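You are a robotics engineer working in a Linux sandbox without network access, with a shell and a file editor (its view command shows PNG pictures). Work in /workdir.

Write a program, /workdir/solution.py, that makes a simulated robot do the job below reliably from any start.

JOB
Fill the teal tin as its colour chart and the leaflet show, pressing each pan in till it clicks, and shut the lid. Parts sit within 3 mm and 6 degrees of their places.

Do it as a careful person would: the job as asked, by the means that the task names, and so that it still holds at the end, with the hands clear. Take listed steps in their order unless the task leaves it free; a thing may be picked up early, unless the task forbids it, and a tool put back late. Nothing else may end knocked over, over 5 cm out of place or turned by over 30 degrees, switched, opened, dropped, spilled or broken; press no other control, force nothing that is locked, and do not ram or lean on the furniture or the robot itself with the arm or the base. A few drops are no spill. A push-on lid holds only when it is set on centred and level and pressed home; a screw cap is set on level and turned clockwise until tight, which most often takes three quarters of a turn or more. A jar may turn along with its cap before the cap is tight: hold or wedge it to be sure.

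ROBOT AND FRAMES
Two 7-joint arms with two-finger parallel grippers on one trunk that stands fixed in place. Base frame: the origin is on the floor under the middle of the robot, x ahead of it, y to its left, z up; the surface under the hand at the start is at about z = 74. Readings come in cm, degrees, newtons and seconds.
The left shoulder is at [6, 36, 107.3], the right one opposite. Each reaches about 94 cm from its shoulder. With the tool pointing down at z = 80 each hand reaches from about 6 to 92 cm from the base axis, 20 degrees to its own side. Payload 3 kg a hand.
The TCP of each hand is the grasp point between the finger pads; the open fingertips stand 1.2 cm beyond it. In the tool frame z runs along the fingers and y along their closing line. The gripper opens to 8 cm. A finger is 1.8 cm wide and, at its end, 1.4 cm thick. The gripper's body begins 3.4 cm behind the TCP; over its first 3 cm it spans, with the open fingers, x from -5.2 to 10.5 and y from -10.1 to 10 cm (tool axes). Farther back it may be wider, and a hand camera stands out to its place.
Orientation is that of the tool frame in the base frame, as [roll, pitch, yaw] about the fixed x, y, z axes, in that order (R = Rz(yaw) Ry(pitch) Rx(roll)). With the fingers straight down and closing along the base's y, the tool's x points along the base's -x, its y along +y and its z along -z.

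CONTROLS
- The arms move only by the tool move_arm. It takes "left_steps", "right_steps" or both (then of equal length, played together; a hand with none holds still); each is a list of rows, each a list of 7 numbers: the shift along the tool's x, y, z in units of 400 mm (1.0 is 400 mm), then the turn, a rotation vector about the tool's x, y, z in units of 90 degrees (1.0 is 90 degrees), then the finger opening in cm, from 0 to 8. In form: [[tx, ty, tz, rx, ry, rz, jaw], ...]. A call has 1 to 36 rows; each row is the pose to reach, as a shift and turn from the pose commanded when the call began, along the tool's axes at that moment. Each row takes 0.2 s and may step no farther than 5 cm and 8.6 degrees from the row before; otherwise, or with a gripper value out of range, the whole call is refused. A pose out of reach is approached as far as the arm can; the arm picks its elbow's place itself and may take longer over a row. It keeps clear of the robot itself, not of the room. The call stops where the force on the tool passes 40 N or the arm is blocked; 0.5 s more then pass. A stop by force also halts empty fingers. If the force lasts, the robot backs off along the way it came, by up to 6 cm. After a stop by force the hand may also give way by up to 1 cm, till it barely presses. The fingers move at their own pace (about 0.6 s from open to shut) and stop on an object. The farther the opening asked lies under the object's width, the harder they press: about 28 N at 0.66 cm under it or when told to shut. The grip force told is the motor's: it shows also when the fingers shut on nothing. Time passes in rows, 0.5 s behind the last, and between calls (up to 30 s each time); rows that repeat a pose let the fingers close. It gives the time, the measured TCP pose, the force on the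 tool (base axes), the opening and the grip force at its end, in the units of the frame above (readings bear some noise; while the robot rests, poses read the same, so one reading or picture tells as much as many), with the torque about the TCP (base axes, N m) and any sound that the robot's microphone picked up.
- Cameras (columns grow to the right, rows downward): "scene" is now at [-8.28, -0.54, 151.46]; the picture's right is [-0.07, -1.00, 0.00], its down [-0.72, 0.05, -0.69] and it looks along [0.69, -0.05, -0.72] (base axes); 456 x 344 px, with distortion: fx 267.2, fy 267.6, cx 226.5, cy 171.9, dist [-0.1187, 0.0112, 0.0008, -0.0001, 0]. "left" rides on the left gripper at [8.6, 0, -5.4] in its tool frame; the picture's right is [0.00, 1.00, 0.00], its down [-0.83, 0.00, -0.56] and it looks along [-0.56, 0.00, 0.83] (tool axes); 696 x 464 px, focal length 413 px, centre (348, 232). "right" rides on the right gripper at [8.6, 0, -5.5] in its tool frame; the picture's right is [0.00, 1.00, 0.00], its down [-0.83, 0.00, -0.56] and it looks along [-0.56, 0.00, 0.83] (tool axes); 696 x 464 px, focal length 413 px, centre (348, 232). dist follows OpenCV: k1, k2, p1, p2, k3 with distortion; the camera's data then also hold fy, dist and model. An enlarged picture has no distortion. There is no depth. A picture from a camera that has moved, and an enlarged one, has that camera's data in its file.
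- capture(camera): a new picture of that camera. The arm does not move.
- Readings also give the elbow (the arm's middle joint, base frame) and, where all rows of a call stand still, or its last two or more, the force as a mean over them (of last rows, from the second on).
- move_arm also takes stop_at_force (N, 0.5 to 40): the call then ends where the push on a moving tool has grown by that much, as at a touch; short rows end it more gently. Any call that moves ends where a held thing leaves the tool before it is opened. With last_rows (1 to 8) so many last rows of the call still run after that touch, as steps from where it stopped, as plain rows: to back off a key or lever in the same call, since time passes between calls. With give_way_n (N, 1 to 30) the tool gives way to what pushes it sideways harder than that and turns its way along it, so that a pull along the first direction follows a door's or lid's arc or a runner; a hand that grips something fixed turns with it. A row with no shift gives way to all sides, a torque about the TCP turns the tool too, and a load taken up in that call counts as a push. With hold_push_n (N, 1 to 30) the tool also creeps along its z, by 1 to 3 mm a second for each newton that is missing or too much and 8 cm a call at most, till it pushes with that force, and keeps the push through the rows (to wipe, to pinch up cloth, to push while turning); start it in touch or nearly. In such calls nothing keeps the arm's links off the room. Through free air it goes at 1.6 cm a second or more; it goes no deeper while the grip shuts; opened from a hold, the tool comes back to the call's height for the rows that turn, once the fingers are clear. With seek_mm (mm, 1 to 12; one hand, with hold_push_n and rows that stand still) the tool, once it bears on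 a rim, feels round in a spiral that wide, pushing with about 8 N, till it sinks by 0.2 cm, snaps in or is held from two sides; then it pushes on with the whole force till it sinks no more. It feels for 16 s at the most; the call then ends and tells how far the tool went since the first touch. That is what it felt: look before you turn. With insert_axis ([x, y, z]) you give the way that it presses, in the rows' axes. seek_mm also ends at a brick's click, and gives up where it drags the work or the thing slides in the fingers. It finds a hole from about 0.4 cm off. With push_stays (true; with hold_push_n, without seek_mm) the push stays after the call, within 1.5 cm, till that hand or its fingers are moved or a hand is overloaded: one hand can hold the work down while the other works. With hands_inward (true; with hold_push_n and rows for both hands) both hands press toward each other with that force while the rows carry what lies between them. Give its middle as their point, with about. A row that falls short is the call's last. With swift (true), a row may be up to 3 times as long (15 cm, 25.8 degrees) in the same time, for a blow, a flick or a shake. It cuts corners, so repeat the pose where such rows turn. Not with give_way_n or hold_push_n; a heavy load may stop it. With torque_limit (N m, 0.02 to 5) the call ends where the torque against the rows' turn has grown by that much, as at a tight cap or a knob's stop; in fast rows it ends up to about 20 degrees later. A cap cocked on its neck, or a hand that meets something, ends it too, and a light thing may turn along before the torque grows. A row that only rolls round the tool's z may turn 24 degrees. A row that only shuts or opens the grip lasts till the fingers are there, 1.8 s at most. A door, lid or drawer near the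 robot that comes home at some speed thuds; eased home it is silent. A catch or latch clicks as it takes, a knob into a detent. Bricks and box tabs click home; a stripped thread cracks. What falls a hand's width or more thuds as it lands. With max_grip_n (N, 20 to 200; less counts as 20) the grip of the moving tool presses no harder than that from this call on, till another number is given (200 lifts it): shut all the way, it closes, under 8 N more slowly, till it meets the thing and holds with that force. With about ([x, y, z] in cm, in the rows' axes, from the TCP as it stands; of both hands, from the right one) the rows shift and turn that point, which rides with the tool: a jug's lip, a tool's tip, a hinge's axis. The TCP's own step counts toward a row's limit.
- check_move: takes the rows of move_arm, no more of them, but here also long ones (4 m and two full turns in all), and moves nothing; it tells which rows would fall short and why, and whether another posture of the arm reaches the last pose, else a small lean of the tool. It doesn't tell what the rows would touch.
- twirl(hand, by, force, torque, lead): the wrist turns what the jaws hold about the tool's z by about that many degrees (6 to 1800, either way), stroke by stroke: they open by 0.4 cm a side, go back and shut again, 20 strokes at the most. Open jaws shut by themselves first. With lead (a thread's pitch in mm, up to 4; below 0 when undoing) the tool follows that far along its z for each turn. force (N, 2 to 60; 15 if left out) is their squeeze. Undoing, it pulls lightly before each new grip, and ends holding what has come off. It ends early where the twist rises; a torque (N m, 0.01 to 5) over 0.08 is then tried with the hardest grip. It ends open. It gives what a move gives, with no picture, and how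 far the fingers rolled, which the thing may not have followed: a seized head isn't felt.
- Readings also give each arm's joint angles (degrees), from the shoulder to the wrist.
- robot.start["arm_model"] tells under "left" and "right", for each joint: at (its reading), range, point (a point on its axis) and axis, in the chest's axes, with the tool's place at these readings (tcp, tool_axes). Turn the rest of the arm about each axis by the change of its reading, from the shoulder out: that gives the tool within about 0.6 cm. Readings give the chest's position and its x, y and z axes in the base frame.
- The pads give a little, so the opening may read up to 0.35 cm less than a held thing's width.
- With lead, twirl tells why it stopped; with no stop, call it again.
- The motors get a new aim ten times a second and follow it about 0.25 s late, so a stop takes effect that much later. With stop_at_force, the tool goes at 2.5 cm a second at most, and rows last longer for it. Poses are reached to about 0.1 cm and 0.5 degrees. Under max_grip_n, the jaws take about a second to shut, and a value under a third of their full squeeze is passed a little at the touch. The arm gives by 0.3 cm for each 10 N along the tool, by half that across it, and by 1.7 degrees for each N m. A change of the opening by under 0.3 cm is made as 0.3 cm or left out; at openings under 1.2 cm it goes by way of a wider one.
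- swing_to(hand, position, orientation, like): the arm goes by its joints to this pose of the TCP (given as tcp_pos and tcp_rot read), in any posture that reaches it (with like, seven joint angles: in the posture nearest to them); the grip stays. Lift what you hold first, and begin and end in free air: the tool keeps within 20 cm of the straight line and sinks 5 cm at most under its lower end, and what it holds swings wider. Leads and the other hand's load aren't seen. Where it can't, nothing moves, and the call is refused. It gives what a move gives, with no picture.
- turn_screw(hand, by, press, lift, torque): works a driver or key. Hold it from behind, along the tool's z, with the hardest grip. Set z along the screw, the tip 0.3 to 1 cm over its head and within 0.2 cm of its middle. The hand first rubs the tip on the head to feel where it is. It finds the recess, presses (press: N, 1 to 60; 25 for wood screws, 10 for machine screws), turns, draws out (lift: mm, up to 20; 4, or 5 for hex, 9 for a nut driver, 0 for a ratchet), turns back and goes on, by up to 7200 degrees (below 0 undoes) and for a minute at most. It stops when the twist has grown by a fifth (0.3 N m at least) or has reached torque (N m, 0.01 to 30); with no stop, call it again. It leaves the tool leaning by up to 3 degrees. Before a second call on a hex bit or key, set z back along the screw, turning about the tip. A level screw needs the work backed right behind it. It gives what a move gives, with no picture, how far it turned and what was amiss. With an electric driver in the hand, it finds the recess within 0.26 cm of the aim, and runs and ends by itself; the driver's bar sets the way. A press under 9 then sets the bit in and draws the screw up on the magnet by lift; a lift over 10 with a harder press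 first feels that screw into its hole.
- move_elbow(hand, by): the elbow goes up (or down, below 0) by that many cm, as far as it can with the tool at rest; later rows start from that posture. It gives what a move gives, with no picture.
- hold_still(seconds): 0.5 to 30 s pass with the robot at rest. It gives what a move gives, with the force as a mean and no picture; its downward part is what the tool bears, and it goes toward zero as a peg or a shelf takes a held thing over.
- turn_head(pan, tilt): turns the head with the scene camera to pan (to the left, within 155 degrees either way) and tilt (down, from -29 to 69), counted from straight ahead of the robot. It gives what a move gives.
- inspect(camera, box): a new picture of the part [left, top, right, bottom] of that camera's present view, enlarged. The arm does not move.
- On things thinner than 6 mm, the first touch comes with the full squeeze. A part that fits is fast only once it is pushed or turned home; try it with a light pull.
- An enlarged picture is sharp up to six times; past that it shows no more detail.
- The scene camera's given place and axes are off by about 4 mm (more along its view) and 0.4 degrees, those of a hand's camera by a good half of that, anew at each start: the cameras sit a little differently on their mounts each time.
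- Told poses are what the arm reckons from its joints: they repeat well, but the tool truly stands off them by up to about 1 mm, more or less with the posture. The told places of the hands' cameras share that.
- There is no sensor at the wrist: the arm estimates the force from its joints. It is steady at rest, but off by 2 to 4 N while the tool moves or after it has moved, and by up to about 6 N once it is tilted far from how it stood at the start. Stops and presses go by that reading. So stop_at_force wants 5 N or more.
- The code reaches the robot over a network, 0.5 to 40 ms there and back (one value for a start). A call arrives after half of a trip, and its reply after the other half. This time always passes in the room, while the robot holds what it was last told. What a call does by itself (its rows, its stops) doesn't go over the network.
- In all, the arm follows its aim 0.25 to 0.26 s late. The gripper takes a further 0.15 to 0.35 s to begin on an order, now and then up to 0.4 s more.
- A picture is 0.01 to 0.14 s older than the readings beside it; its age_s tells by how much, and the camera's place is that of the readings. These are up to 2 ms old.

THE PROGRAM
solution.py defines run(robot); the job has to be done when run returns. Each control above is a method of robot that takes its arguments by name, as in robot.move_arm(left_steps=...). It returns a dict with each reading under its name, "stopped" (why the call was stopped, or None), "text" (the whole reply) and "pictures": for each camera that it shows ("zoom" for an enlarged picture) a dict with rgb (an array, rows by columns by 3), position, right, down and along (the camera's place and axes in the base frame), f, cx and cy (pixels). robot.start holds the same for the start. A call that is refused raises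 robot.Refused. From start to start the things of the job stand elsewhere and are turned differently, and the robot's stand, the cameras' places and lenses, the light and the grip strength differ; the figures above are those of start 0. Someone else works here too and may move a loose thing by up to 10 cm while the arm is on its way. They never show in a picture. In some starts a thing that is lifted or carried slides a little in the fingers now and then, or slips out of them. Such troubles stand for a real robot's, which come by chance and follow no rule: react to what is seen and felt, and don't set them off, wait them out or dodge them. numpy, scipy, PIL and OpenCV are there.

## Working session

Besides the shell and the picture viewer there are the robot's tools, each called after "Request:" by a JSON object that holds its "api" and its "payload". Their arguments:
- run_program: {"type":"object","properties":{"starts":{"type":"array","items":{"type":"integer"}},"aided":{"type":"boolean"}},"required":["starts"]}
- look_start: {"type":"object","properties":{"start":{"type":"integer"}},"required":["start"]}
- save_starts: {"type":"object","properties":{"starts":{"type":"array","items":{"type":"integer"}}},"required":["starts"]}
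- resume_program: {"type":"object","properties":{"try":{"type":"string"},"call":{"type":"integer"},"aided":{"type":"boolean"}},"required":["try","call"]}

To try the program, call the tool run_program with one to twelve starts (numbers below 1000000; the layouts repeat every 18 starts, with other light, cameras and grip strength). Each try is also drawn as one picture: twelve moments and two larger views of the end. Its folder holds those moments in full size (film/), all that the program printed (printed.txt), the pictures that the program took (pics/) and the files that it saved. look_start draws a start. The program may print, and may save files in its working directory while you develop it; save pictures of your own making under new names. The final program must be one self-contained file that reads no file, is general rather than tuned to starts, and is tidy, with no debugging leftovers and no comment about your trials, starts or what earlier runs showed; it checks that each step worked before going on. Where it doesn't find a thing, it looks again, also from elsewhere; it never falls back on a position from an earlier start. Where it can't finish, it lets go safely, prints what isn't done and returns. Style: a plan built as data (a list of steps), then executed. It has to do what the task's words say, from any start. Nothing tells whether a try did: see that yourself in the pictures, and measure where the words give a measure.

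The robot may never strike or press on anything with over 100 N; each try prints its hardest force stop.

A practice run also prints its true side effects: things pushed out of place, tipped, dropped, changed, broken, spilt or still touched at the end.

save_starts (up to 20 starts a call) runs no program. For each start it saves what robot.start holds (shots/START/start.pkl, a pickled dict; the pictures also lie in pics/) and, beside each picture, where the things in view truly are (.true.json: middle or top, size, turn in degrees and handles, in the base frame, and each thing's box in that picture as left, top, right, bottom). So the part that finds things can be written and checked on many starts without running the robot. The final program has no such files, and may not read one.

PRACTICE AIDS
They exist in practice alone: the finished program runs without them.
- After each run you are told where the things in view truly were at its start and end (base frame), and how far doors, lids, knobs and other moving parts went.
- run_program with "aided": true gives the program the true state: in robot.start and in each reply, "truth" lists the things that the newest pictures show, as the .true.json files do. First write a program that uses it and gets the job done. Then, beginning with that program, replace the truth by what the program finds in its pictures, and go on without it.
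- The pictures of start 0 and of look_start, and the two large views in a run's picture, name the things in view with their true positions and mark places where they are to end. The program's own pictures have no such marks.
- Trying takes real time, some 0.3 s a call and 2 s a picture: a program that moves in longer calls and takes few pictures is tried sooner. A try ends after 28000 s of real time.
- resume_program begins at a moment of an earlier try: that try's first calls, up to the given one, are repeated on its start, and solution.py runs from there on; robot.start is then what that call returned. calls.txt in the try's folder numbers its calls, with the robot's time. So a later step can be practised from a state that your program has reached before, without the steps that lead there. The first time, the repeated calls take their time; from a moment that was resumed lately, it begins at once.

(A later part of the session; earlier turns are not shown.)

```bash
cd /workdir && sed -n 1,420p solution.py
```

```text
"""Fills the paint tin as its colour chart and the leaflet show, and shuts the lid.

Lengths are in cm, angles in degrees, forces in newtons.
"""
import copy
import itertools
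import math
from collections import namedtuple
from contextlib import contextmanager, suppress

import cv2
import numpy as np
from scipy.optimize import linear_sum_assignment
from scipy.spatial.transform import Rotation


# ---------------------------------------------------------------- geometry

UP = np.array([0.0, 0.0, 1.0])


def rot(axis, degrees):
    """Rotation matrix about a named axis or a vector."""
    axis = np.eye(3)["xyz".index(axis)] if isinstance(axis, str) else unit(axis)
    return cv2.Rodrigues(axis * math.radians(degrees))[0]


def rotvec(R):
    """Rotation vector in degrees."""
    return Rotation.from_matrix(R).as_rotvec(degrees=True)


def from_rotvec(w):
    return cv2.Rodrigues(np.radians(np.asarray(w, float)))[0]


def unit(v):
    v = np.asarray(v, float)
    return v / np.maximum(np.linalg.norm(v, axis=-1, keepdims=True), 1e-12)


def wrap(degrees, period=360.0):
    return (degrees + period / 2) % period - period / 2


def dot(a, b):
    return (a * b).sum(-1)


def heading(v):
    return np.degrees(np.arctan2(v[..., 1], v[..., 0]))


def angle_between(a, b):
    return np.degrees(np.arccos(np.clip(dot(unit(a), unit(b)), -1, 1)))


def turn_onto(a, b):
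    """The smallest rotation that takes direction a to direction b."""
    axis = np.cross(a, b)
    if np.linalg.norm(axis) < 1e-9:
        axis = np.cross(a, np.eye(3)[abs(a).argmin()])
    return rot(axis, angle_between(a, b))


class Pose:
    """A rigid placement, or a stack of them: position p and rotation R."""

    def __init__(self, p=(0, 0, 0), R=None):
        self.p = np.array(p, float)
        self.R = np.eye(3) if R is None else np.array(R, float)

    @staticmethod
    def stack(poses):
        return Pose(np.reshape([pose.p for pose in poses], (-1, 3)), np.reshape([pose.R for pose in poses], (-1, 3, 3)))

    def __getitem__(self, index):
        return Pose(self.p[index], self.R[index])

    def __call__(self, points):
        return np.einsum("...ij,...j->...i", self.R, points) + self.p

    def __matmul__(self, other):
        return Pose(self(other.p), self.R @ other.R)

    def inv(self):
        return Pose(-np.einsum("...ji,...j->...i", self.R, self.p), np.swapaxes(self.R, -1, -2))

    def shifted(self, by):
        return Pose(self.p + by, self.R)

    def along(self, by):
        """Shifted along its own axes."""
        return Pose(self(by), self.R)

    def toward(self, other, share):
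        w = rotvec(other.R @ self.R.T)
        return Pose(self.p + share * (other.p - self.p), from_rotvec(share * w) @ self.R)

    def gap(self, other):
        """Distance and angle to another pose."""
        return np.linalg.norm(other.p - self.p), np.linalg.norm(rotvec(other.R @ self.R.T))

    @property
    def yaw(self):
        return heading(self.R[..., 0])

    @property
    def tilt(self):
        return angle_between(self.R[..., 2], UP)


def turned(R):
    return Pose(R=R)


def level(x, y, z, yaw=0.0):
    return Pose((x, y, z), rot("z", yaw))


class Boxes:
    """A set of oriented boxes: middles, axes and half sizes."""

    def __init__(self, c=(), R=(), h=()):
        self.c = np.array(c, float).reshape(-1, 3)
        self.R = np.array(R, float).reshape(-1, 3, 3)
        self.h = np.array(h, float).reshape(-1, 3)

    @staticmethod
    def spans(*boxes):
        """Axis-parallel boxes, each given as (x0, x1, y0, y1, z0, z1)."""
        b = np.array(boxes, float).reshape(-1, 3, 2)
        return Boxes(b.mean(2), [np.eye(3)] * len(b), abs(b[..., 1] - b[..., 0]) / 2)

    @staticmethod
    def union(sets):
        sets = [Boxes(), *sets]
        return Boxes(*(np.concatenate([getattr(b, field) for b in sets]) for field in "cRh"))

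    def __add__(self, other):
        return Boxes.union([self, other])

    def __len__(self):
        return len(self.c)

    def at(self, pose):
        """These boxes at a pose, or at each pose of a stack."""
        placed = Pose(pose.p.reshape(-1, 1, 3), pose.R.reshape(-1, 1, 3, 3)) @ Pose(self.c, self.R)
        return Boxes(placed.p, placed.R, np.broadcast_to(self.h, placed.p.shape))

    def grown(self, by):
        return Boxes(self.c, self.R, self.h + by)

    def distance(self, points):
        """From each point to the nearest box; below zero inside."""
        points = np.asarray(points, float).reshape(-1, 3)
        if not len(self):
            return np.full(len(points), np.inf)
        d = abs(np.einsum("pbi,bij->pbj", points[:, None] - self.c, self.R)) - self.h
        return (np.linalg.norm(np.maximum(d, 0), axis=2) + np.minimum(d.max(2), 0)).min(1)

    def gaps(self, other, far):
        """For each box a lower bound of its gap to the other boxes, up to `far`; below zero where they overlap."""
        spread = [np.einsum("bij,bj->bi", abs(b.R), b.h) for b in (self, other)]
        i, j = np.nonzero((abs(self.c[:, None] - other.c) - spread[0][:, None] - spread[1] < far).all(2))
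        A, B = self.R[i].transpose(0, 2, 1), other.R[j].transpose(0, 2, 1)
        axes = unit(np.concatenate([A, B, np.cross(A[:, :, None], B[:, None]).reshape(-1, 9, 3) + 1e-9], 1))
        apart = (abs(dot(axes, (other.c[j] - self.c[i])[:, None]))
                 - dot(abs(axes @ self.R[i]), self.h[i, None]) - dot(abs(axes @ other.R[j]), other.h[j, None]))
        gaps = np.full(len(self), float(far))
        np.minimum.at(gaps, i, apart.max(1))
        return gaps

    def clearance(self, other, far=1.5):
        return self.gaps(other, far).min(initial=far)

    def clearances(self, poses, other, far=1.5):
        """The clearance with these boxes at each pose of a stack."""
        return self.at(poses).gaps(other, far).reshape(len(poses.p), len(self)).min(1, initial=far)

    def cast(self, starts, ends):
        """For each line, the share of its length at which it first meets a box; infinite if it never does."""
        starts, ends = np.broadcast_arrays(np.reshape(starts, (-1, 3)), np.reshape(ends, (-1, 3)))
        start = np.einsum("pbi,bij->pbj", starts[:, None] - self.c, self.R)
        way = np.einsum("pi,bij->pbj", ends - starts, self.R)
        way = np.where(abs(way) < 1e-9, 1e-9, way)
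        a, b = (-self.h - start) / way, (self.h - start) / way
        enter, leave = np.minimum(a, b).max(2), np.maximum(a, b).min(2)
        return np.where((enter < leave) & (leave > 0), enter, np.inf).min(1, initial=np.inf)

    def hide(self, eye, points):
        """Which points lie behind or in a box, as seen from the eye."""
        return self.cast(eye, points) < 1

    def top(self, points):
        """The height of the highest surface under each point."""
        return np.reshape(points, (-1, 3))[:, 2] - self.cast(points, points - UP)


# ---------------------------------------------------------------- the hand

DOWN = np.diag([-1.0, 1.0, -1.0])
TIP = 1.2
WIDE = 8.0
LENS = Pose((8.58, 0.0, -5.5), np.column_stack([(0, 1, 0), unit((-0.827, 0, -0.562)), unit((-0.562, 0, 0.827))]))
LENS_SLANT = angle_between(LENS.R[:, 2], UP)
PALM = Boxes.spans((-3.2, 3.2, -10.2, 10.2, -10.0, -3.4), (-5.3, -3.0, -1.8, 1.8, -8.5, -3.5),
                   (3.0, 10.6, -1.4, 1.4, -10.0, -3.4), (-5.5, 5.5, -5.5, 5.5, -27.0, -10.0))
WRIST = Boxes.spans((-6.0, 6.0) * 3)
FINGERS = {side: Boxes.spans((-0.92, 0.92, 0, 1.42 * side, -0.6, TIP), (-1.05, 1.05, 0, 2.7 * side, -3.5, -0.6))
           for side in (-1, 1)}


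def fingers(jaw):
    return Boxes.union([finger.at(Pose((0, side * jaw / 2, 0))) for side, finger in FINGERS.items()])


def finger_edges(jaw):
    """Edges of the fingers and their pads that the hand's camera sees, in the tool frame."""
    edges = Edges()
    for side, (x, y), (tip_x, tip_z), (top_y, top_z) in ((-1, (0.917, 0.957), (0.869, 0.974), (0.817, -0.613)),
                                                         (1, (0.914, 0.930), (0.626, 1.179), (0.788, -0.617))):
        def at(px, py, pz):
            return px, side * (jaw / 2 + py), pz
        fine = dict(step=0.05, trim=0.0)
        edges += Edges.line(at(x, y, -0.4), at(x, y, 0.8), (0, side, 0), **fine)
        edges += Edges.line(at(0.9, y + 0.5, -0.4), at(0.9, y + 0.5, 0.8), (0, side, 0), signed=0, **fine)
        edges += Edges.line(at(tip_x, 0.25, tip_z), at(tip_x, 0.8, tip_z), (0, 0, 1), signed=0, **fine)
        edges += Edges.line(at(0.6, top_y, top_z), at(-0.6, top_y, top_z), (0, side, 0), **fine)
    return edges


def tool(yaw, pitch=0.0, roll=0.0):
    """Fingers down with the camera looking toward `yaw`; pitch swings the fingertips that way too."""
    return rot("z", yaw) @ rot("y", -pitch) @ rot("x", roll) @ DOWN


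def slant(pose):
    """How far a tool pose is from pointing straight down."""
    return 180 - pose.tilt


# ---------------------------------------------------------------- pictures and edge fitting

class View:
    """One picture with its camera; the camera's axes are right, down and along."""

    def __init__(self, picture):
        u, _, vt = np.linalg.svd(np.column_stack([picture[k] for k in ("right", "down", "along")]))
        self.camera = Pose(picture["position"], u @ vt)
        self.f = np.array([picture["f"], picture.get("fy", picture["f"])], float)
        self.centre = np.array([picture["cx"], picture["cy"]], float)
        self.dist = picture.get("dist")
        self.rgb = np.asarray(picture["rgb"])[..., :3]
        self.size = np.array(self.rgb.shape[1::-1], float)
        self.hidden = Boxes()
        self._smooth, self._grain = {}, {}

    @property
    def eye(self):
        return self.camera.p

    def behind(self, boxes):
        """The same picture, with more known to be in the way."""
        view = copy.copy(self)
        view.hidden = self.hidden + boxes
        return view

    def box(self, point, width):
        """The part of this picture that shows `width` cm round a point."""
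        half = self.size / 2 * np.clip(width * self.scale(point) / self.size[0], 1 / 6, 1)
        middle = np.clip(self.project(point), half, self.size - half)
        return [float(x) for x in (*(middle - half), *(middle + half))]

    def smooth(self, sigma):
        if sigma not in self._smooth:
            self._smooth[sigma] = cv2.GaussianBlur(self.rgb.astype(np.float32), (0, 0), sigma)
        return self._smooth[sigma]

    def project(self, points):
        q = (np.asarray(points, float) - self.eye) @ self.camera.R
        xy = q[..., :2] / np.maximum(q[..., 2:], 1e-3)
        if self.dist is not None:
            r2 = np.minimum((xy * xy).sum(-1, keepdims=True), 2.5)
            xy = xy * (1 + self.dist[0] * r2 + self.dist[1] * r2 * r2)
        return xy * self.f + self.centre

    def rays(self, pixels):
        xy = (np.asarray(pixels, float) - self.centre) / self.f
        return np.concatenate([xy, np.ones_like(xy[..., :1])], -1) @ self.camera.R.T

    def on_level(self, pixels, z):
        rays = self.rays(pixels)
        return self.eye + rays * ((z - self.eye[2]) / np.minimum(rays[..., 2:], -1e-3))

    def scale(self, point):
        """Pixels to the cm at that point."""
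        return self.f[0] / max((np.asarray(point) - self.eye) @ self.camera.R[:, 2], 1.0)

    def frames(self, points, border=3.0):
        uv = self.project(points)
        return ((uv > border) & (uv < self.size - border)).all(-1)

    def sees(self, points, border=3.0):
        points = np.asarray(points, float).reshape(-1, 3)
        return self.frames(points, border) & ~self.hidden.hide(self.eye, points)

    def pixels(self, uv, sigma=0.8):
        """Colours at picture places, given as rows by columns by 2."""
        uv = np.clip(uv - 0.5, -5, 5000).astype(np.float32)
        return cv2.remap(self.smooth(sigma), uv[..., 0], uv[..., 1], cv2.INTER_LINEAR, borderMode=cv2.BORDER_REPLICATE)

    def slopes(self, lines, across):
        """How the colour changes along lines of pixels, each the mean of five lines side by side."""
        profile = sum(self.pixels(lines + k * across) for k in (-2, -1, 0, 1, 2)) / 5
        slope = (profile[:, 2:] - profile[:, :-2]) / 2
        return slope, np.sqrt((slope * slope).mean(2))

    def grain(self, spread):
        """The strength of the changes that plain surfaces show."""
        if spread not in self._grain:
            lines = np.stack(np.meshgrid(np.arange(0.3, self.size[0]), np.arange(8.3, self.size[1], 12)), -1)
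            self._grain[spread] = float(np.median(self.slopes(lines, np.array([0, spread]))[1]))
        return self._grain[spread]

    def colours(self, points, sigma=0.8):
        return self.pixels(self.project(points).reshape(1, -1, 2), sigma)[0]


class Edges:
    """Points on a thing's edges, with the way along each edge and the way across it.

    `across` points to the side that is brighter, and `signed` (0 to 1) tells how sure that is.
    """

    round = False

    def __init__(self, points=(), along=(), across=(), signed=()):
        self.points, self.along, self.across = (np.array(a, float).reshape(-1, 3) for a in (points, along, across))
        self.signed = np.broadcast_to(np.array(signed, float), len(self.points))

    @staticmethod
    def line(a, b, across, signed=1, step=0.15, trim=0.1):
        a, b = np.array(a, float), np.array(b, float)
        length = np.linalg.norm(b - a)
        t = np.linspace(trim, length - trim, max(2, round(length / step)))[:, None]
        return Edges(a + unit(b - a) * t, [unit(b - a)] * len(t), [across] * len(t), signed)

    @staticmethod
    def ring(corners, bright_outside, **how):
        """The sides of a level polygon whose corners run anticlockwise."""
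        sides = zip(corners, np.roll(corners, -1, 0))
        way = 1 if bright_outside else -1
        return sum((Edges.line(a, b, way * unit(np.cross(b - a, UP)), **how) for a, b in sides), Edges())

    def _fields(self):
        return self.points, self.along, self.across, self.signed

    def __add__(self, other):
        return Edges(*(np.concatenate(pair) for pair in zip(self._fields(), other._fields())))

    def __getitem__(self, keep):
        return Edges(*(field[keep] for field in self._fields()))

    def __len__(self):
        return len(self.points)

    def at(self, pose):
        return Edges(pose(self.points), self.along @ pose.R.T, self.across @ pose.R.T, self.signed)

    def edges(self, pose, view):
        return self


class Trace:
    """Where one picture shows changes of colour near a thing's edges."""

    PEAKS = 3

    def __init__(self, view, edges, pose, reach):
        world = edges.at(pose)
        seen = view.sees(world.points)
        self.view, self.edges, world = view, edges[seen], world[seen]
        self.scale = view.scale(pose.p)
        if not len(world):
            return
        uv = view.project(world.points)
        along = unit(view.project(world.points + 0.02 * world.along) - uv)
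        normal = along[:, ::-1] * (1, -1)
        side = ((view.project(world.points + 0.02 * world.across) - uv) * normal).sum(1, keepdims=True)
        self.normal, self.origin = normal * np.where(side < 0, -1, 1), uv
        half = int(np.clip(reach * self.scale, 3, 70)) + 2
        steps = np.arange(-half, half + 1.0)
        line = uv[:, None] + steps[:, None] * self.normal[:, None]
        spread = round(np.clip(0.03 * self.scale, 1, 3))
        slope, strength = view.slopes(line, spread * along[:, None])
        brighter = slope @ np.array([0.25, 0.25, 0.5]) > 0
        floor = 0.1 + 2.0 * view.grain(spread)
        strength = strength * (1 - world.signed[:, None] * ~brighter)
        before, here, after = strength[:, :-2], strength[:, 1:-1], strength[:, 2:]
        peaks = np.where((here >= before) & (here > after), here, 0)
        place = steps[2:-2] + np.clip(0.5 * (before - after) / np.minimum(before - 2 * here + after, -1e-6), -0.5, 0.5)
        best = np.argsort(-peaks, 1)[:, :self.PEAKS]
        self.offset = np.take_along_axis(place, best, 1)
        height = np.take_along_axis(peaks, best, 1)
        self.trust = np.clip(height / floor - 1, 0, 1) * np.sqrt(height / np.maximum(height[:, :1], 1e-6))

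    def misfit(self, pose, width):
        """For each edge point: the pixels to the best matching change of colour, and its weight."""
        moved = ((self.view.project(pose(self.edges.points)) - self.origin) * self.normal).sum(1)
        off = self.offset - moved[:, None]
        weight = self.trust / (1 + (off / max(width * self.scale, 0.7)) ** 2) ** 2
        pick = weight.argmax(1)[:, None]
        return np.take_along_axis(off, pick, 1)[:, 0], np.take_along_axis(weight, pick, 1)[:, 0]

    def slopes(self, pose):
        """How each edge point moves across its edge with a shift (cm) and a turn (degrees) of the thing."""
        points = pose(self.edges.points)
        q = (points - self.view.eye) @ self.view.camera.R
        n = self.normal * self.view.f / q[:, 2:]
```

Request:
{"api": "run_program", "payload": {"starts": [129,130,131,132,133,134,135,136,137,138,139,140]}}

```text
start 129: the program ran to its end; ended at 899 s after 648 calls; force stops 0; side effects: none; picture: runs/043_start129/film.png
truly, at the start (base frame, cm): teal tin middle [64.2, -17.1, 74.8], turned 96.0 degrees; white eraser middle [58.8, -44.8, 75.4], turned 88.0 degrees; travel brush middle [70.6, -40.5, 76.2], turned -90.0 degrees; large green pan middle [53.0, 16.5, 75.4], turned 38.0 degrees; large red pan middle [62.3, -1.4, 75.2], turned -96.0 degrees; large grey pan middle [51.9, -2.2, 75.1], turned 37.0 degrees; large blue pan middle [63.2, 16.1, 75.4], turned -82.0 degrees; large yellow pan middle [55.0, 10.3, 75.4], turned 138.0 degrees; large brown pan middle [69.9, 3.1, 75.4], turned -137.0 degrees; large pink pan middle [72.6, 21.7, 75.1], turned -94.0 degrees; large black pan middle [71.3, 9.6, 75.4], turned -87.0 degrees; large teal pan middle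 [69.6, -1.9, 75.1], turned -71.0 degrees; large purple pan middle [52.0, -32.9, 75.4], turned -172.0 degrees; large beige pan middle [66.8, -45.1, 75.4], turned 37.0 degrees; large orange pan middle [54.8, -51.8, 74.8], turned -86.0 degrees; round gold pan middle [59.8, -33.4, 75.4], turned 14.0 degrees
truly, at the end (base frame, cm): teal tin middle [63.3, -17.2, 74.8], turned 97.0 degrees; white eraser middle [65.8, -8.4, 75.1], turned -84.0 degrees; travel brush middle [63.3, -17.2, 75.5], turned 96.0 degrees; large green pan middle [67.5, -23.3, 75.1], turned 96.0 degrees; large red pan middle [60.3, -21.4, 75.1], turned -84.0 degrees; large grey pan middle [66.6, -15.2, 75.1], turned 97.0 degrees; large blue pan middle [59.3, -13.4, 75.1], turned 96.0 degrees; large yellow pan middle [60.9, -26.8, 75.1], turned -84.0 degrees; large brown pan middle [66.9, -17.9, 75.1], turned -83.0 degrees; large pink pan middle [60.0, -18.7, 75.1], turned -82.0 degrees; large black pan middle [66.3, -12.6, 75.1], turned 97.0 degrees; large teal pan middle [67.8, -26.0, 75.1], turned 96.0 degrees; large purple pan middle [59.6, -16.0, 75.1], turned -84.0 degrees; large beige pan middle [67.2, -20.6, 75.1], turned 97.0 degrees; large orange pan middle [60.6, -24.1, 75.1], turned 97.0 degrees; round gold pan middle [58.9, -9.2, 75.1], turned 92.0 degrees
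set in the front row, pan 1: the pan is not where it was
The tin is filled and shut.

start 130: the program ran to its end; ended at 612 s after 501 calls; force stops 0; side effects: none; picture: runs/043_start130/film.png
truly, at the start (base frame, cm): teal tin middle [62.3, -4.1, 74.8], turned -89.0 degrees; white eraser middle [60.0, -35.7, 75.4], turned -7.0 degrees; travel brush middle [70.6, -30.5, 76.2], turned -90.0 degrees; large green pan middle [52.3, 20.3, 75.4], turned -167.0 degrees; large red pan middle [66.1, 20.9, 75.4], turned -53.0 degrees; large grey pan middle [69.3, 13.3, 75.4], turned 2.0 degrees; large blue pan middle [61.6, 28.7, 75.4], turned -169.0 degrees; large yellow pan middle [51.5, 8.5, 74.8], turned 53.0 degrees; large brown pan middle [61.1, 14.5, 75.4], turned -4.0 degrees; large pink pan middle [71.0, 26.1, 75.4], turned 18.0 degrees; large black pan middle [65.4, 14.3, 75.4], turned 180.0 degrees; large teal pan middle [58.0, 19.7, 75.4], turned -124.0 degrees; large purple pan middle [51.0, -22.7, 75.4], turned 32.0 degrees; large beige pan middle [54.9, -34.8, 75.4], turned 55.0 degrees; large orange pan middle [53.5, -39.9, 75.4], turned 5.0 degrees; round gold pan middle [64.1, -30.0, 75.4], turned 155.0 degrees
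truly, at the end (base frame, cm): teal tin middle [63.0, -4.1, 74.8], turned -89.0 degrees; white eraser middle [59.6, -12.6, 75.1], turned -89.0 degrees; travel brush middle [62.9, -4.1, 75.5], turned -89.0 degrees; large green pan middle [59.4, 2.4, 75.1], turned -89.0 degrees; large red pan middle [66.4, -0.2, 75.1], turned 91.0 degrees; large grey pan middle [59.5, -5.7, 75.1], turned -89.0 degrees; large blue pan middle [66.5, -8.3, 75.1], turned -89.0 degrees; large yellow pan middle [66.3, 5.2, 75.1], turned 91.0 degrees; large brown pan middle [59.5, -3.0, 75.1], turned -89.0 degrees; large pink pan middle [66.5, -2.9, 75.1], turned 91.0 degrees; large black pan middle [59.5, -8.4, 75.1], turned 91.0 degrees; large teal pan middle [59.3, 5.1, 75.1], turned -89.0 degrees; large purple pan middle [66.5, -5.6, 75.1], turned 91.0 degrees; large beige pan middle [59.4, -0.3, 75.1], turned 91.0 degrees; large orange pan middle [66.4, 2.5, 75.1], turned -89.0 degrees; round gold pan middle [66.6, -12.5, 75.1], turned 48.0 degrees
The tin is filled and shut.

start 131: the program ran to its end; ended at 932 s after 670 calls; force stops 0; side effects: none; picture: runs/043_start131/film.png
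truly, at the start (base frame, cm): teal tin middle [66.3, -11.6, 74.8], turned 4.0 degrees; white eraser middle [64.2, -38.0, 75.4], turned -55.0 degrees; travel brush middle [75.6, -35.5, 76.2], turned -90.0 degrees; large green pan middle [66.3, 8.7, 75.4], turned -77.0 degrees; large red pan middle [69.4, 15.7, 75.4], turned 89.0 degrees; large grey pan middle [58.1, 9.5, 75.4], turned 27.0 degrees; large blue pan middle [66.7, 23.3, 75.4], turned -168.0 degrees; large yellow pan middle [64.8, 4.7, 75.4], turned 99.0 degrees; large brown pan middle [75.9, 5.2, 75.4], turned -132.0 degrees; large pink pan middle [57.8, 24.4, 75.4], turned -126.0 degrees; large black pan middle [60.6, 14.9, 75.4], turned 134.0 degrees; large teal pan middle [71.3, 4.2, 75.3], turned -8.0 degrees; large purple pan middle [61.8, -28.2, 75.4], turned -45.0 degrees; large beige pan middle [57.8, -35.5, 75.4], turned -86.0 degrees; large orange pan middle [65.5, -47.4, 74.8], turned -87.0 degrees; round gold pan middle [70.7, -30.7, 75.4], turned -96.0 degrees
truly, at the end (base frame, cm): teal tin middle [66.7, -15.4, 74.8], turned 4.0 degrees; white eraser middle [75.4, -18.3, 75.1], turned 4.0 degrees; travel brush middle [66.8, -15.5, 75.5], turned 4.0 degrees; large green pan middle [60.5, -19.4, 75.1], turned 5.0 degrees; large red pan middle [62.6, -12.2, 75.1], turned -176.0 degrees; large grey pan middle [68.6, -18.8, 75.1], turned -176.0 degrees; large blue pan middle [70.7, -11.6, 75.1], turned -175.0 degrees; large yellow pan middle [57.3, -12.6, 75.1], turned -175.0 degrees; large brown pan middle [65.9, -19.0, 75.1], turned 4.0 degrees; large pink pan middle [65.3, -12.0, 75.1], turned 4.0 degrees; large black pan middle [71.2, -18.6, 75.1], turned -175.0 degrees; large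 teal pan middle [57.8, -19.6, 75.1], turned 4.0 degrees; large purple pan middle [68.0, -11.8, 75.1], turned 4.0 degrees; large beige pan middle [63.2, -19.2, 75.1], turned 3.0 degrees; large orange pan middle [59.9, -12.4, 75.1], turned 4.0 degrees; round gold pan middle [74.9, -11.3, 75.1], turned -111.0 degrees
The tin is filled and shut.

start 132: the program ran to its end; ended at 741 s after 582 calls; force stops 0; side effects: none; picture: runs/043_start132/film.png
truly, at the start (base frame, cm): teal tin middle [75.6, -15.6, 74.8], turned -99.0 degrees; white eraser middle [68.1, -51.2, 75.2], turned -143.0 degrees; travel brush middle [80.6, -40.5, 76.2], turned -90.0 degrees; large green pan middle [71.1, 16.9, 75.4], turned -58.0 degrees; large red pan middle [63.1, 11.3, 75.4], turned 25.0 degrees; large grey pan middle [61.6, -1.2, 75.2], turned 34.0 degrees; large blue pan middle [71.8, 8.2, 75.4], turned 18.0 degrees; large yellow pan middle [64.1, 5.1, 75.4], turned 62.0 degrees; large brown pan middle [77.0, 16.9, 75.4], turned 63.0 degrees; large pink pan middle [76.7, 2.0, 75.4], turned 120.0 degrees; large black pan middle [81.8, 9.2, 75.4], turned 6.0 degrees; large teal pan middle [76.2, 11.5, 75.4], turned 14.0 degrees; large purple pan middle [66.1, -32.2, 75.4], turned 72.0 degrees; large beige pan middle [61.0, -37.1, 75.4], turned 80.0 degrees; large orange pan middle [61.7, -52.3, 74.8], turned 79.0 degrees; round gold pan middle [74.5, -39.3, 75.4], turned 2.0 degrees
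truly, at the end (base frame, cm): teal tin middle [73.4, -15.0, 74.8], turned -99.0 degrees; white eraser middle [68.6, -22.8, 75.1], turned -99.0 degrees; travel brush middle [73.4, -15.0, 75.5], turned -99.0 degrees; large green pan middle [70.9, -8.0, 75.1], turned 82.0 degrees; large red pan middle [77.4, -11.8, 75.1], turned -99.0 degrees; large grey pan middle [69.7, -16.0, 75.1], turned -99.0 degrees; large blue pan middle [76.2, -19.8, 75.1], turned -99.0 degrees; large yellow pan middle [78.3, -6.4, 75.1], turned -98.0 degrees; large brown pan middle [70.1, -13.4, 75.1], turned 81.0 degrees; large pink pan middle [77.0, -14.4, 75.1], turned 81.0 degrees; large black pan middle [69.2, -18.7, 75.1], turned -99.0 degrees; large teal pan middle [71.3, -5.4, 75.1], turned 81.0 degrees; large purple pan middle [76.6, -17.1, 75.1], turned 81.0 degrees; large beige pan middle [70.5, -10.7, 75.1], turned 81.0 degrees; large orange pan middle [77.8, -9.1, 75.1], turned 80.0 degrees; round gold pan middle [75.5, -23.9, 75.1], turned -94.0 degrees
The tin is filled and shut.

start 133: the program ran to its end; ended at 764 s after 609 calls; force stops 0; side effects: none; picture: runs/043_start133/film.png
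truly, at the start (base frame, cm): teal tin middle [57.3, -15.5, 74.8], turned -90.0 degrees; white eraser middle [58.0, -42.3, 75.4], turned -42.0 degrees; travel brush middle [65.6, -40.5, 76.2], turned -90.0 degrees; large green pan middle [48.2, 16.5, 75.4], turned -86.0 degrees; large red pan middle [55.8, 8.3, 75.4], turned 49.0 degrees; large grey pan middle [50.5, 7.2, 75.4], turned 101.0 degrees; large blue pan middle [62.4, 12.3, 75.4], turned 66.0 degrees; large yellow pan middle [59.9, -1.4, 75.1], turned 73.0 degrees; large brown pan middle [56.1, 3.3, 75.4], turned -86.0 degrees; large pink pan middle [64.6, 18.7, 75.4], turned 131.0 degrees; large black pan middle [62.0, 7.4, 75.4], turned -88.0 degrees; large teal pan middle [64.1, 3.2, 75.4], turned -83.0 degrees; large purple pan middle [50.9, -35.7, 75.4], turned -45.0 degrees; large beige pan middle [50.9, -41.3, 75.4], turned -34.0 degrees; large orange pan middle [43.8, -48.6, 75.3], turned 79.0 degrees; round gold pan middle [59.9, -30.1, 75.3], turned -128.0 degrees
truly, at the end (base frame, cm): teal tin middle [57.6, -15.3, 74.8], turned -91.0 degrees; white eraser middle [53.9, -23.7, 75.1], turned -91.0 degrees; travel brush middle [57.6, -15.2, 75.5], turned -91.0 degrees; large green pan middle [54.2, -8.7, 75.1], turned 90.0 degrees; large red pan middle [61.1, -11.5, 75.1], turned -91.0 degrees; large grey pan middle [54.1, -16.8, 75.1], turned 89.0 degrees; large blue pan middle [61.0, -19.6, 75.1], turned -91.0 degrees; large yellow pan middle [61.2, -6.1, 75.1], turned -91.0 degrees; large brown pan middle [54.1, -14.1, 75.1], turned -91.0 degrees; large pink pan middle [61.1, -14.2, 75.1], turned -90.0 degrees; large black pan middle [54.0, -19.5, 75.1], turned -91.0 degrees; large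 teal pan middle [54.2, -6.0, 75.1], turned 89.0 degrees; large purple pan middle [61.1, -16.9, 75.1], turned -91.0 degrees; large beige pan middle [54.1, -11.4, 75.1], turned -90.0 degrees; large orange pan middle [61.2, -8.8, 75.1], turned 90.0 degrees; round gold pan middle [61.0, -23.8, 75.1], turned 175.0 degrees
set in the back row, pan 5: the right hand was stopped in row 4 (right hand): the held thing left the tool
set in the front row, pan 1: the right hand was stopped in row 13 (right hand): the held thing left the tool
set in the brush: the brush has slipped from the fingers
The tin is filled and shut.

start 134: the program ran to its end; ended at 734 s after 571 calls; force stops 0; side effects: none; picture: runs/043_start134/film.png
truly, at the start (base frame, cm): teal tin middle [67.3, -5.5, 74.8], turned -90.0 degrees; white eraser middle [67.8, -40.8, 75.3], turned 13.0 degrees; travel brush middle [75.6, -30.5, 76.2], turned -90.0 degrees; large green pan middle [55.3, 28.1, 75.4], turned 47.0 degrees; large red pan middle [60.8, 20.3, 75.4], turned -100.0 degrees; large grey pan middle [56.3, 8.6, 75.2], turned 25.0 degrees; large blue pan middle [61.0, 25.5, 75.4], turned -60.0 degrees; large yellow pan middle [68.2, 27.3, 75.4], turned -144.0 degrees; large brown pan middle [66.6, 14.8, 75.4], turned 81.0 degrees; large pink pan middle [73.5, 19.2, 75.4], turned -119.0 degrees; large black pan middle [59.0, 15.7, 75.4], turned 102.0 degrees; large teal pan middle [72.0, 12.4, 75.4], turned 113.0 degrees; large purple pan middle [57.4, -30.6, 75.4], turned 167.0 degrees; large beige pan middle [70.8, -20.1, 75.3], turned -111.0 degrees; large orange pan middle [60.6, -39.3, 75.4], turned 98.0 degrees; round gold pan middle [69.5, -29.5, 75.4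], turned -7.0 degrees
truly, at the end (base frame, cm): teal tin middle [67.9, -5.6, 74.8], turned -90.0 degrees; white eraser middle [64.4, -14.1, 75.1], turned -90.0 degrees; travel brush middle [68.0, -5.6, 75.5], turned -91.0 degrees; large green pan middle [64.5, 0.9, 75.1], turned 90.0 degrees; large red pan middle [71.5, -1.8, 75.1], turned -90.0 degrees; large grey pan middle [64.4, -7.2, 75.1], turned 89.0 degrees; large blue pan middle [71.4, -9.9, 75.1], turned 89.0 degrees; large yellow pan middle [71.5, 3.6, 75.1], turned -90.0 degrees; large brown pan middle [64.5, -4.5, 75.1], turned 90.0 degrees; large pink pan middle [71.5, -4.5, 75.1], turned -90.0 degrees; large black pan middle [64.4, -9.9, 75.1], turned 89.0 degrees; large teal pan middle [64.5, 3.6, 75.1], turned -90.0 degrees; large purple pan middle [71.4, -7.2, 75.1], turned 90.0 degrees; large beige pan middle [64.5, -1.8, 75.1], turned 89.0 degrees; large orange pan middle [71.5, 0.9, 75.1], turned -90.0 degrees; round gold pan middle [71.4, -14.1, 75.1], turned -116.0 degrees
set in the back row, pan 2: the right hand was stopped in row 5 (right hand): the held thing left the tool
The tin is filled and shut.

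start 135: the program ran to its end; ended at 669 s after 543 calls; force stops 0; side effects: none; picture: runs/043_start135/film.png
truly, at the start (base frame, cm): teal tin middle [62.3, -10.5, 74.8], turned -90.0 degrees; white eraser middle [56.9, -40.2, 75.4], turned 19.0 degrees; travel brush middle [67.8, -34.4, 76.2], turned -87.0 degrees; large green pan middle [52.5, 22.9, 75.4], turned 121.0 degrees; large red pan middle [55.3, 12.1, 75.4], turned 87.0 degrees; large grey pan middle [52.3, 2.6, 74.8], turned 93.0 degrees; large blue pan middle [55.1, 17.7, 75.4], turned -166.0 degrees; large yellow pan middle [64.8, 13.5, 75.4], turned -96.0 degrees; large brown pan middle [61.1, 4.0, 74.8], turned 43.0 degrees; large pink pan middle [70.2, 23.8, 75.4], turned 83.0 degrees; large black pan middle [71.7, 16.0, 75.4], turned -90.0 degrees; large teal pan middle [58.8, 23.8, 75.4], turned -165.0 degrees; large purple pan middle [59.0, -26.1, 75.4], turned -5.0 degrees; large beige pan middle [53.7, -32.8, 75.4], turned -16.0 degrees; large orange pan middle [64.3, -42.4, 75.4], turned 75.0 degrees; round gold pan middle [63.6, -27.6, 75.4], turned -102.0 degrees
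truly, at the end (base frame, cm): teal tin middle [62.8, -10.4, 74.8], turned -90.0 degrees; white eraser middle [59.3, -18.8, 75.1], turned -91.0 degrees; travel brush middle [62.8, -10.4, 75.5], turned -91.0 degrees; large green pan middle [59.3, -3.8, 75.1], turned -90.0 degrees; large red pan middle [66.3, -6.6, 75.1], turned -91.0 degrees; large grey pan middle [59.3, -11.9, 75.1], turned 90.0 degrees; large blue pan middle [66.3, -14.7, 75.1], turned 89.0 degrees; large yellow pan middle [66.4, -1.2, 75.1], turned -90.0 degrees; large brown pan middle [59.3, -9.2, 75.1], turned -91.0 degrees; large pink pan middle [66.3, -9.3, 75.1], turned 90.0 degrees; large black pan middle [59.3, -14.6, 75.1], turned -90.0 degrees; large teal pan middle [59.4, -1.1, 75.1], turned -90.0 degrees; large purple pan middle [66.3, -12.0, 75.1], turned -90.0 degrees; large beige pan middle [59.3, -6.5, 75.1], turned -91.0 degrees; large orange pan middle [66.3, -3.9, 75.1], turned 90.0 degrees; round gold pan middle [66.2, -18.9, 75.1], turned -108.0 degrees
set in the back row, pan 4: the left hand was stopped in row 8 (left hand): the held thing left the tool
set in the front row, pan 3: the right hand was stopped in row 7 (right hand): the held thing left the tool
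The tin is filled and shut.

start 136: the program ran to its end; ended at 740 s after 565 calls; force stops 0; side effects: none; picture: runs/043_start136/film.png
truly, at the start (base frame, cm): teal tin middle [70.0, -6.5, 74.8], turned -97.0 degrees; white eraser middle [63.8, -35.5, 75.4], turned -150.0 degrees; travel brush middle [75.6, -30.5, 76.2], turned -90.0 degrees; large green pan middle [60.0, 9.7, 75.4], turned -12.0 degrees; large red pan middle [65.6, 16.6, 75.4], turned -95.0 degrees; large grey pan middle [56.0, 12.5, 75.4], turned 174.0 degrees; large blue pan middle [56.0, 26.0, 75.4], turned 64.0 degrees; large yellow pan middle [69.1, 21.5, 75.4], turned -134.0 degrees; large brown pan middle [66.3, 12.9, 75.4], turned -86.0 degrees; large pink pan middle [75.0, 23.2, 75.4], turned 6.0 degrees; large black pan middle [67.8, 8.5, 75.2], turned 69.0 degrees; large teal pan middle [76.7, 15.1, 75.4], turned 33.0 degrees; large purple pan middle [70.5, -26.1, 75.4], turned 130.0 degrees; large beige pan middle [69.1, -34.0, 75.4], turned 106.0 degrees; large orange pan middle [54.1, -39.3, 75.4], turned 48.0 degrees; round gold pan middle [63.3, -25.6, 75.4], turned 24.0 degrees
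truly, at the end (base frame, cm): teal tin middle [70.3, -6.3, 74.8], turned -98.0 degrees; white eraser middle [65.7, -14.3, 75.1], turned 82.0 degrees; travel brush middle [70.3, -6.3, 75.5], turned -98.0 degrees; large green pan middle [67.7, 0.6, 75.1], turned 82.0 degrees; large red pan middle [74.3, -3.0, 75.1], turned -98.0 degrees; large grey pan middle [66.6, -7.4, 75.1], turned 82.0 degrees; large blue pan middle [73.2, -11.0, 75.1], turned 82.0 degrees; large yellow pan middle [75.0, 2.3, 75.1], turned -97.0 degrees; large brown pan middle [67.0, -4.8, 75.1], turned -97.0 degrees; large pink pan middle [73.9, -5.7, 75.1], turned -98.0 degrees; large black pan middle [66.2, -10.1, 75.1], turned -98.0 degrees; large teal pan middle [68.1, 3.3, 75.1], turned 82.0 degrees; large purple pan middle [73.5, -8.4, 75.1], turned 82.0 degrees; large beige pan middle [67.3, -2.1, 75.1], turned 82.0 degrees; large orange pan middle [74.6, -0.3, 75.1], turned 83.0 degrees; round gold pan middle [72.6, -15.2, 75.1], turned -96.0 degrees
The tin is filled and shut.

start 137: the program ran to its end; ended at 687 s after 560 calls; force stops 0; side effects: none; picture: runs/043_start137/film.png
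truly, at the start (base frame, cm): teal tin middle [69.7, -15.6, 74.8], turned -94.0 degrees; white eraser middle [67.6, -48.0, 75.4], turned -150.0 degrees; travel brush middle [75.6, -40.5, 76.2], turned -90.0 degrees; large green pan middle [58.1, 16.0, 75.4], turned -83.0 degrees; large red pan middle [60.8, 8.8, 75.4], turned 84.0 degrees; large grey pan middle [58.9, 2.8, 75.4], turned -85.0 degrees; large blue pan middle [62.6, 17.3, 75.4], turned 20.0 degrees; large yellow pan middle [65.3, -0.9, 75.2], turned 84.0 degrees; large brown pan middle [68.0, 15.8, 75.4], turned 74.0 degrees; large pink pan middle [57.9, -2.3, 75.1], turned 150.0 degrees; large black pan middle [74.5, 10.3, 75.4], turned -85.0 degrees; large teal pan middle [72.3, 0.9, 75.4], turned -81.0 degrees; large purple pan middle [59.4, -35.9, 75.4], turned 67.0 degrees; large beige pan middle [57.8, -40.5, 75.4], turned -86.0 degrees; large orange pan middle [60.5, -51.2, 75.2], turned 77.0 degrees; round gold pan middle [65.5, -34.2, 75.4], turned -171.0 degrees
truly, at the end (base frame, cm): teal tin middle [70.3, -15.4, 74.8], turned -95.0 degrees; white eraser middle [66.1, -23.6, 75.1], turned 86.0 degrees; travel brush middle [70.3, -15.3, 75.5], turned -94.0 degrees; large green pan middle [67.3, -8.6, 75.1], turned -95.0 degrees; large red pan middle [74.1, -11.9, 75.1], turned -95.0 degrees; large grey pan middle [66.7, -16.7, 75.1], turned -95.0 degrees; large blue pan middle [73.5, -20.0, 75.1], turned -95.0 degrees; large yellow pan middle [74.5, -6.5, 75.1], turned 86.0 degrees; large brown pan middle [66.9, -14.0, 75.1], turned -95.0 degrees; large pink pan middle [73.9, -14.6, 75.1], turned 85.0 degrees; large black pan middle [66.5, -19.4, 75.1], turned -94.0 degrees; large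 teal pan middle [67.6, -5.9, 75.1], turned -95.0 degrees; large purple pan middle [73.7, -17.3, 75.1], turned 85.0 degrees; large beige pan middle [67.1, -11.3, 75.1], turned -94.0 degrees; large orange pan middle [74.3, -9.2, 75.1], turned 85.0 degrees; round gold pan middle [73.1, -24.1, 75.1], turned 141.0 degrees
The tin is filled and shut.

start 138: the program ran to its end; ended at 770 s after 604 calls; force stops 0; side effects: none; picture: runs/043_start138/film.png
truly, at the start (base frame, cm): teal tin middle [76.3, -15.9, 74.8], turned -88.0 degrees; white eraser middle [67.7, -50.0, 75.4], turned -71.0 degrees; travel brush middle [80.0, -39.9, 76.2], turned -88.0 degrees; large green pan middle [65.6, 16.2, 75.4], turned -139.0 degrees; large red pan middle [65.8, 7.8, 75.4], turned -179.0 degrees; large grey pan middle [63.3, 2.9, 75.4], turned -88.0 degrees; large blue pan middle [80.1, 9.4, 75.4], turned -92.0 degrees; large yellow pan middle [77.2, 16.5, 75.4], turned -96.0 degrees; large brown pan middle [74.3, 4.7, 75.4], turned -108.0 degrees; large pink pan middle [60.1, 17.3, 75.4], turned 78.0 degrees; large black pan middle [67.4, -0.3, 75.4], turned -1.0 degrees; large teal pan middle [81.7, 1.2, 75.4], turned -24.0 degrees; large purple pan middle [64.6, -28.4, 75.1], turned 95.0 degrees; large beige pan middle [66.3, -39.6, 75.4], turned 145.0 degrees; large orange pan middle [61.0, -51.6, 75.2], turned -148.0 degrees; round gold pan middle [71.8, -38.6, 75.4], turned 129.0 degrees
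truly, at the end (base frame, cm): teal tin middle [72.5, -15.6, 74.8], turned -95.0 degrees; white eraser middle [68.3, -23.8, 75.1], turned -95.0 degrees; travel brush middle [72.4, -15.7, 75.5], turned -95.0 degrees; large green pan middle [69.5, -8.9, 75.1], turned -95.0 degrees; large red pan middle [76.3, -12.1, 75.1], turned 85.0 degrees; large grey pan middle [68.8, -16.9, 75.1], turned -95.0 degrees; large blue pan middle [75.6, -20.2, 75.1], turned -95.0 degrees; large yellow pan middle [76.7, -6.7, 75.1], turned 85.0 degrees; large brown pan middle [69.1, -14.2, 75.1], turned 85.0 degrees; large pink pan middle [76.0, -14.8, 75.1], turned -94.0 degrees; large black pan middle [68.6, -19.6, 75.1], turned -95.0 degrees; large teal pan middle [69.7, -6.2, 75.1], turned 85.0 degrees; large purple pan middle [75.8, -17.5, 75.1], turned 86.0 degrees; large beige pan middle [69.3, -11.6, 75.1], turned 86.0 degrees; large orange pan middle [76.5, -9.4, 75.1], turned 85.0 degrees; round gold pan middle [75.3, -24.4, 75.1], turned 32.0 degrees
set in the back row, pan 2: the pan is not where it was
The tin is filled and shut.

start 139: the program ran to its end; ended at 801 s after 611 calls; force stops 0; side effects: none; picture: runs/043_start139/film.png
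truly, at the start (base frame, cm): teal tin middle [75.0, -2.0, 74.8], turned -92.0 degrees; white eraser middle [69.4, -33.6, 75.4], turned 14.0 degrees; travel brush middle [80.6, -25.5, 76.2], turned -90.0 degrees; large green pan middle [61.9, 32.1, 75.4], turned -123.0 degrees; large red pan middle [75.6, 14.5, 75.4], turned -179.0 degrees; large grey pan middle [60.9, 18.7, 75.4], turned -166.0 degrees; large blue pan middle [71.4, 30.8, 75.4], turned -84.0 degrees; large yellow pan middle [75.5, 25.7, 75.4], turned -19.0 degrees; large brown pan middle [67.4, 14.6, 75.4], turned -115.0 degrees; large pink pan middle [80.2, 31.8, 75.4], turned 0.0 degrees; large black pan middle [80.4, 22.2, 75.4], turned -46.0 degrees; large teal pan middle [61.3, 13.2, 75.1], turned -75.0 degrees; large purple pan middle [68.6, -24.5, 75.4], turned -144.0 degrees; large beige pan middle [76.5, -25.2, 75.4], turned -132.0 degrees; large orange pan middle [64.1, -33.6, 75.4], turned -93.0 degrees; round gold pan middle [63.1, -27.6, 75.4], turned -74.0 degrees
truly, at the end (base frame, cm): teal tin middle [70.3, -1.8, 74.8], turned -98.0 degrees; white eraser middle [65.6, -9.7, 75.1], turned -98.0 degrees; travel brush middle [70.3, -1.9, 75.5], turned -98.0 degrees; large green pan middle [67.7, 5.1, 75.1], turned -98.0 degrees; large red pan middle [74.3, 1.4, 75.1], turned -98.0 degrees; large grey pan middle [66.6, -2.9, 75.1], turned -98.0 degrees; large blue pan middle [73.1, -6.6, 75.1], turned 83.0 degrees; large yellow pan middle [75.0, 6.8, 75.1], turned 83.0 degrees; large brown pan middle [66.9, -0.2, 75.1], turned -98.0 degrees; large pink pan middle [73.9, -1.2, 75.1], turned 82.0 degrees; large black pan middle [66.2, -5.6, 75.1], turned 82.0 degrees; large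 teal pan middle [68.1, 7.8, 75.1], turned 82.0 degrees; large purple pan middle [73.5, -3.9, 75.1], turned 82.0 degrees; large beige pan middle [67.3, 2.4, 75.1], turned -98.0 degrees; large orange pan middle [74.6, 4.1, 75.1], turned 82.0 degrees; round gold pan middle [72.5, -10.7, 75.1], turned 158.0 degrees
set in the brush: the brush is not where it was
The tin is filled and shut.

start 140: the program ran to its end; ended at 576 s after 474 calls; force stops 0; side effects: none; picture: runs/043_start140/film.png
truly, at the start (base frame, cm): teal tin middle [57.3, -15.5, 74.8], turned -90.0 degrees; white eraser middle [52.8, -43.3, 75.4], turned 171.0 degrees; travel brush middle [65.3, -41.3, 76.2], turned -94.0 degrees; large green pan middle [46.4, 18.4, 75.4], turned 153.0 degrees; large red pan middle [48.3, 9.5, 75.4], turned -96.0 degrees; large grey pan middle [45.6, 2.8, 75.4], turned -63.0 degrees; large blue pan middle [56.3, 19.2, 75.4], turned -20.0 degrees; large yellow pan middle [52.1, 5.2, 75.4], turned -177.0 degrees; large brown pan middle [66.3, 11.3, 75.4], turned 40.0 degrees; large pink pan middle [61.5, 16.9, 75.4], turned 38.0 degrees; large black pan middle [59.0, -1.5, 75.1], turned 86.0 degrees; large teal pan middle [63.3, 5.0, 75.4], turned 37.0 degrees; large purple pan middle [58.6, -31.0, 75.4], turned 166.0 degrees; large beige pan middle [52.7, -35.9, 75.4], turned -171.0 degrees; large orange pan middle [44.3, -46.5, 75.4], turned 43.0 degrees; round gold pan middle [60.9, -42.2, 75.4], turned 68.0 degrees
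truly, at the end (base frame, cm): teal tin middle [57.7, -15.3, 74.8], turned -90.0 degrees; white eraser middle [54.2, -23.7, 75.1], turned 90.0 degrees; travel brush middle [57.7, -15.2, 75.5], turned -90.0 degrees; large green pan middle [54.2, -8.7, 75.1], turned 90.0 degrees; large red pan middle [61.2, -11.5, 75.1], turned 90.0 degrees; large grey pan middle [54.2, -16.8, 75.1], turned -91.0 degrees; large blue pan middle [61.2, -19.6, 75.1], turned -90.0 degrees; large yellow pan middle [61.2, -6.1, 75.1], turned -90.0 degrees; large brown pan middle [54.2, -14.1, 75.1], turned -90.0 degrees; large pink pan middle [61.2, -14.2, 75.1], turned -90.0 degrees; large black pan middle [54.2, -19.5, 75.1], turned 90.0 degrees; large teal pan middle [54.2, -6.0, 75.1], turned 90.0 degrees; large purple pan middle [61.2, -16.9, 75.1], turned 90.0 degrees; large beige pan middle [54.2, -11.4, 75.1], turned 90.0 degrees; large orange pan middle [61.2, -8.8, 75.1], turned 89.0 degrees; round gold pan middle [61.1, -23.8, 75.1], turned 109.0 degrees
The tin is filled and shut.
```

```bash
cd /workdir && ls runs/043_start129 runs/043_start129/film | head -40; cat runs/043_start129/printed.txt | head; grep -l "truly" -r runs/043_start129 | head
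```

```text
runs/043_start129:
calls.txt
film
film.png
pics
printed.txt
solution.py

runs/043_start129/film:
00_0s.png
01_35s.png
02_71s.png
03_109s.png
04_156s.png
05_226s.png
06_285s.png
07_392s.png
08_542s.png
09_668s.png
10_787s.png
11_899s.png
set in the front row, pan 1: the pan is not where it was
The tin is filled and shut.
runs/043_start129/solution.py
```

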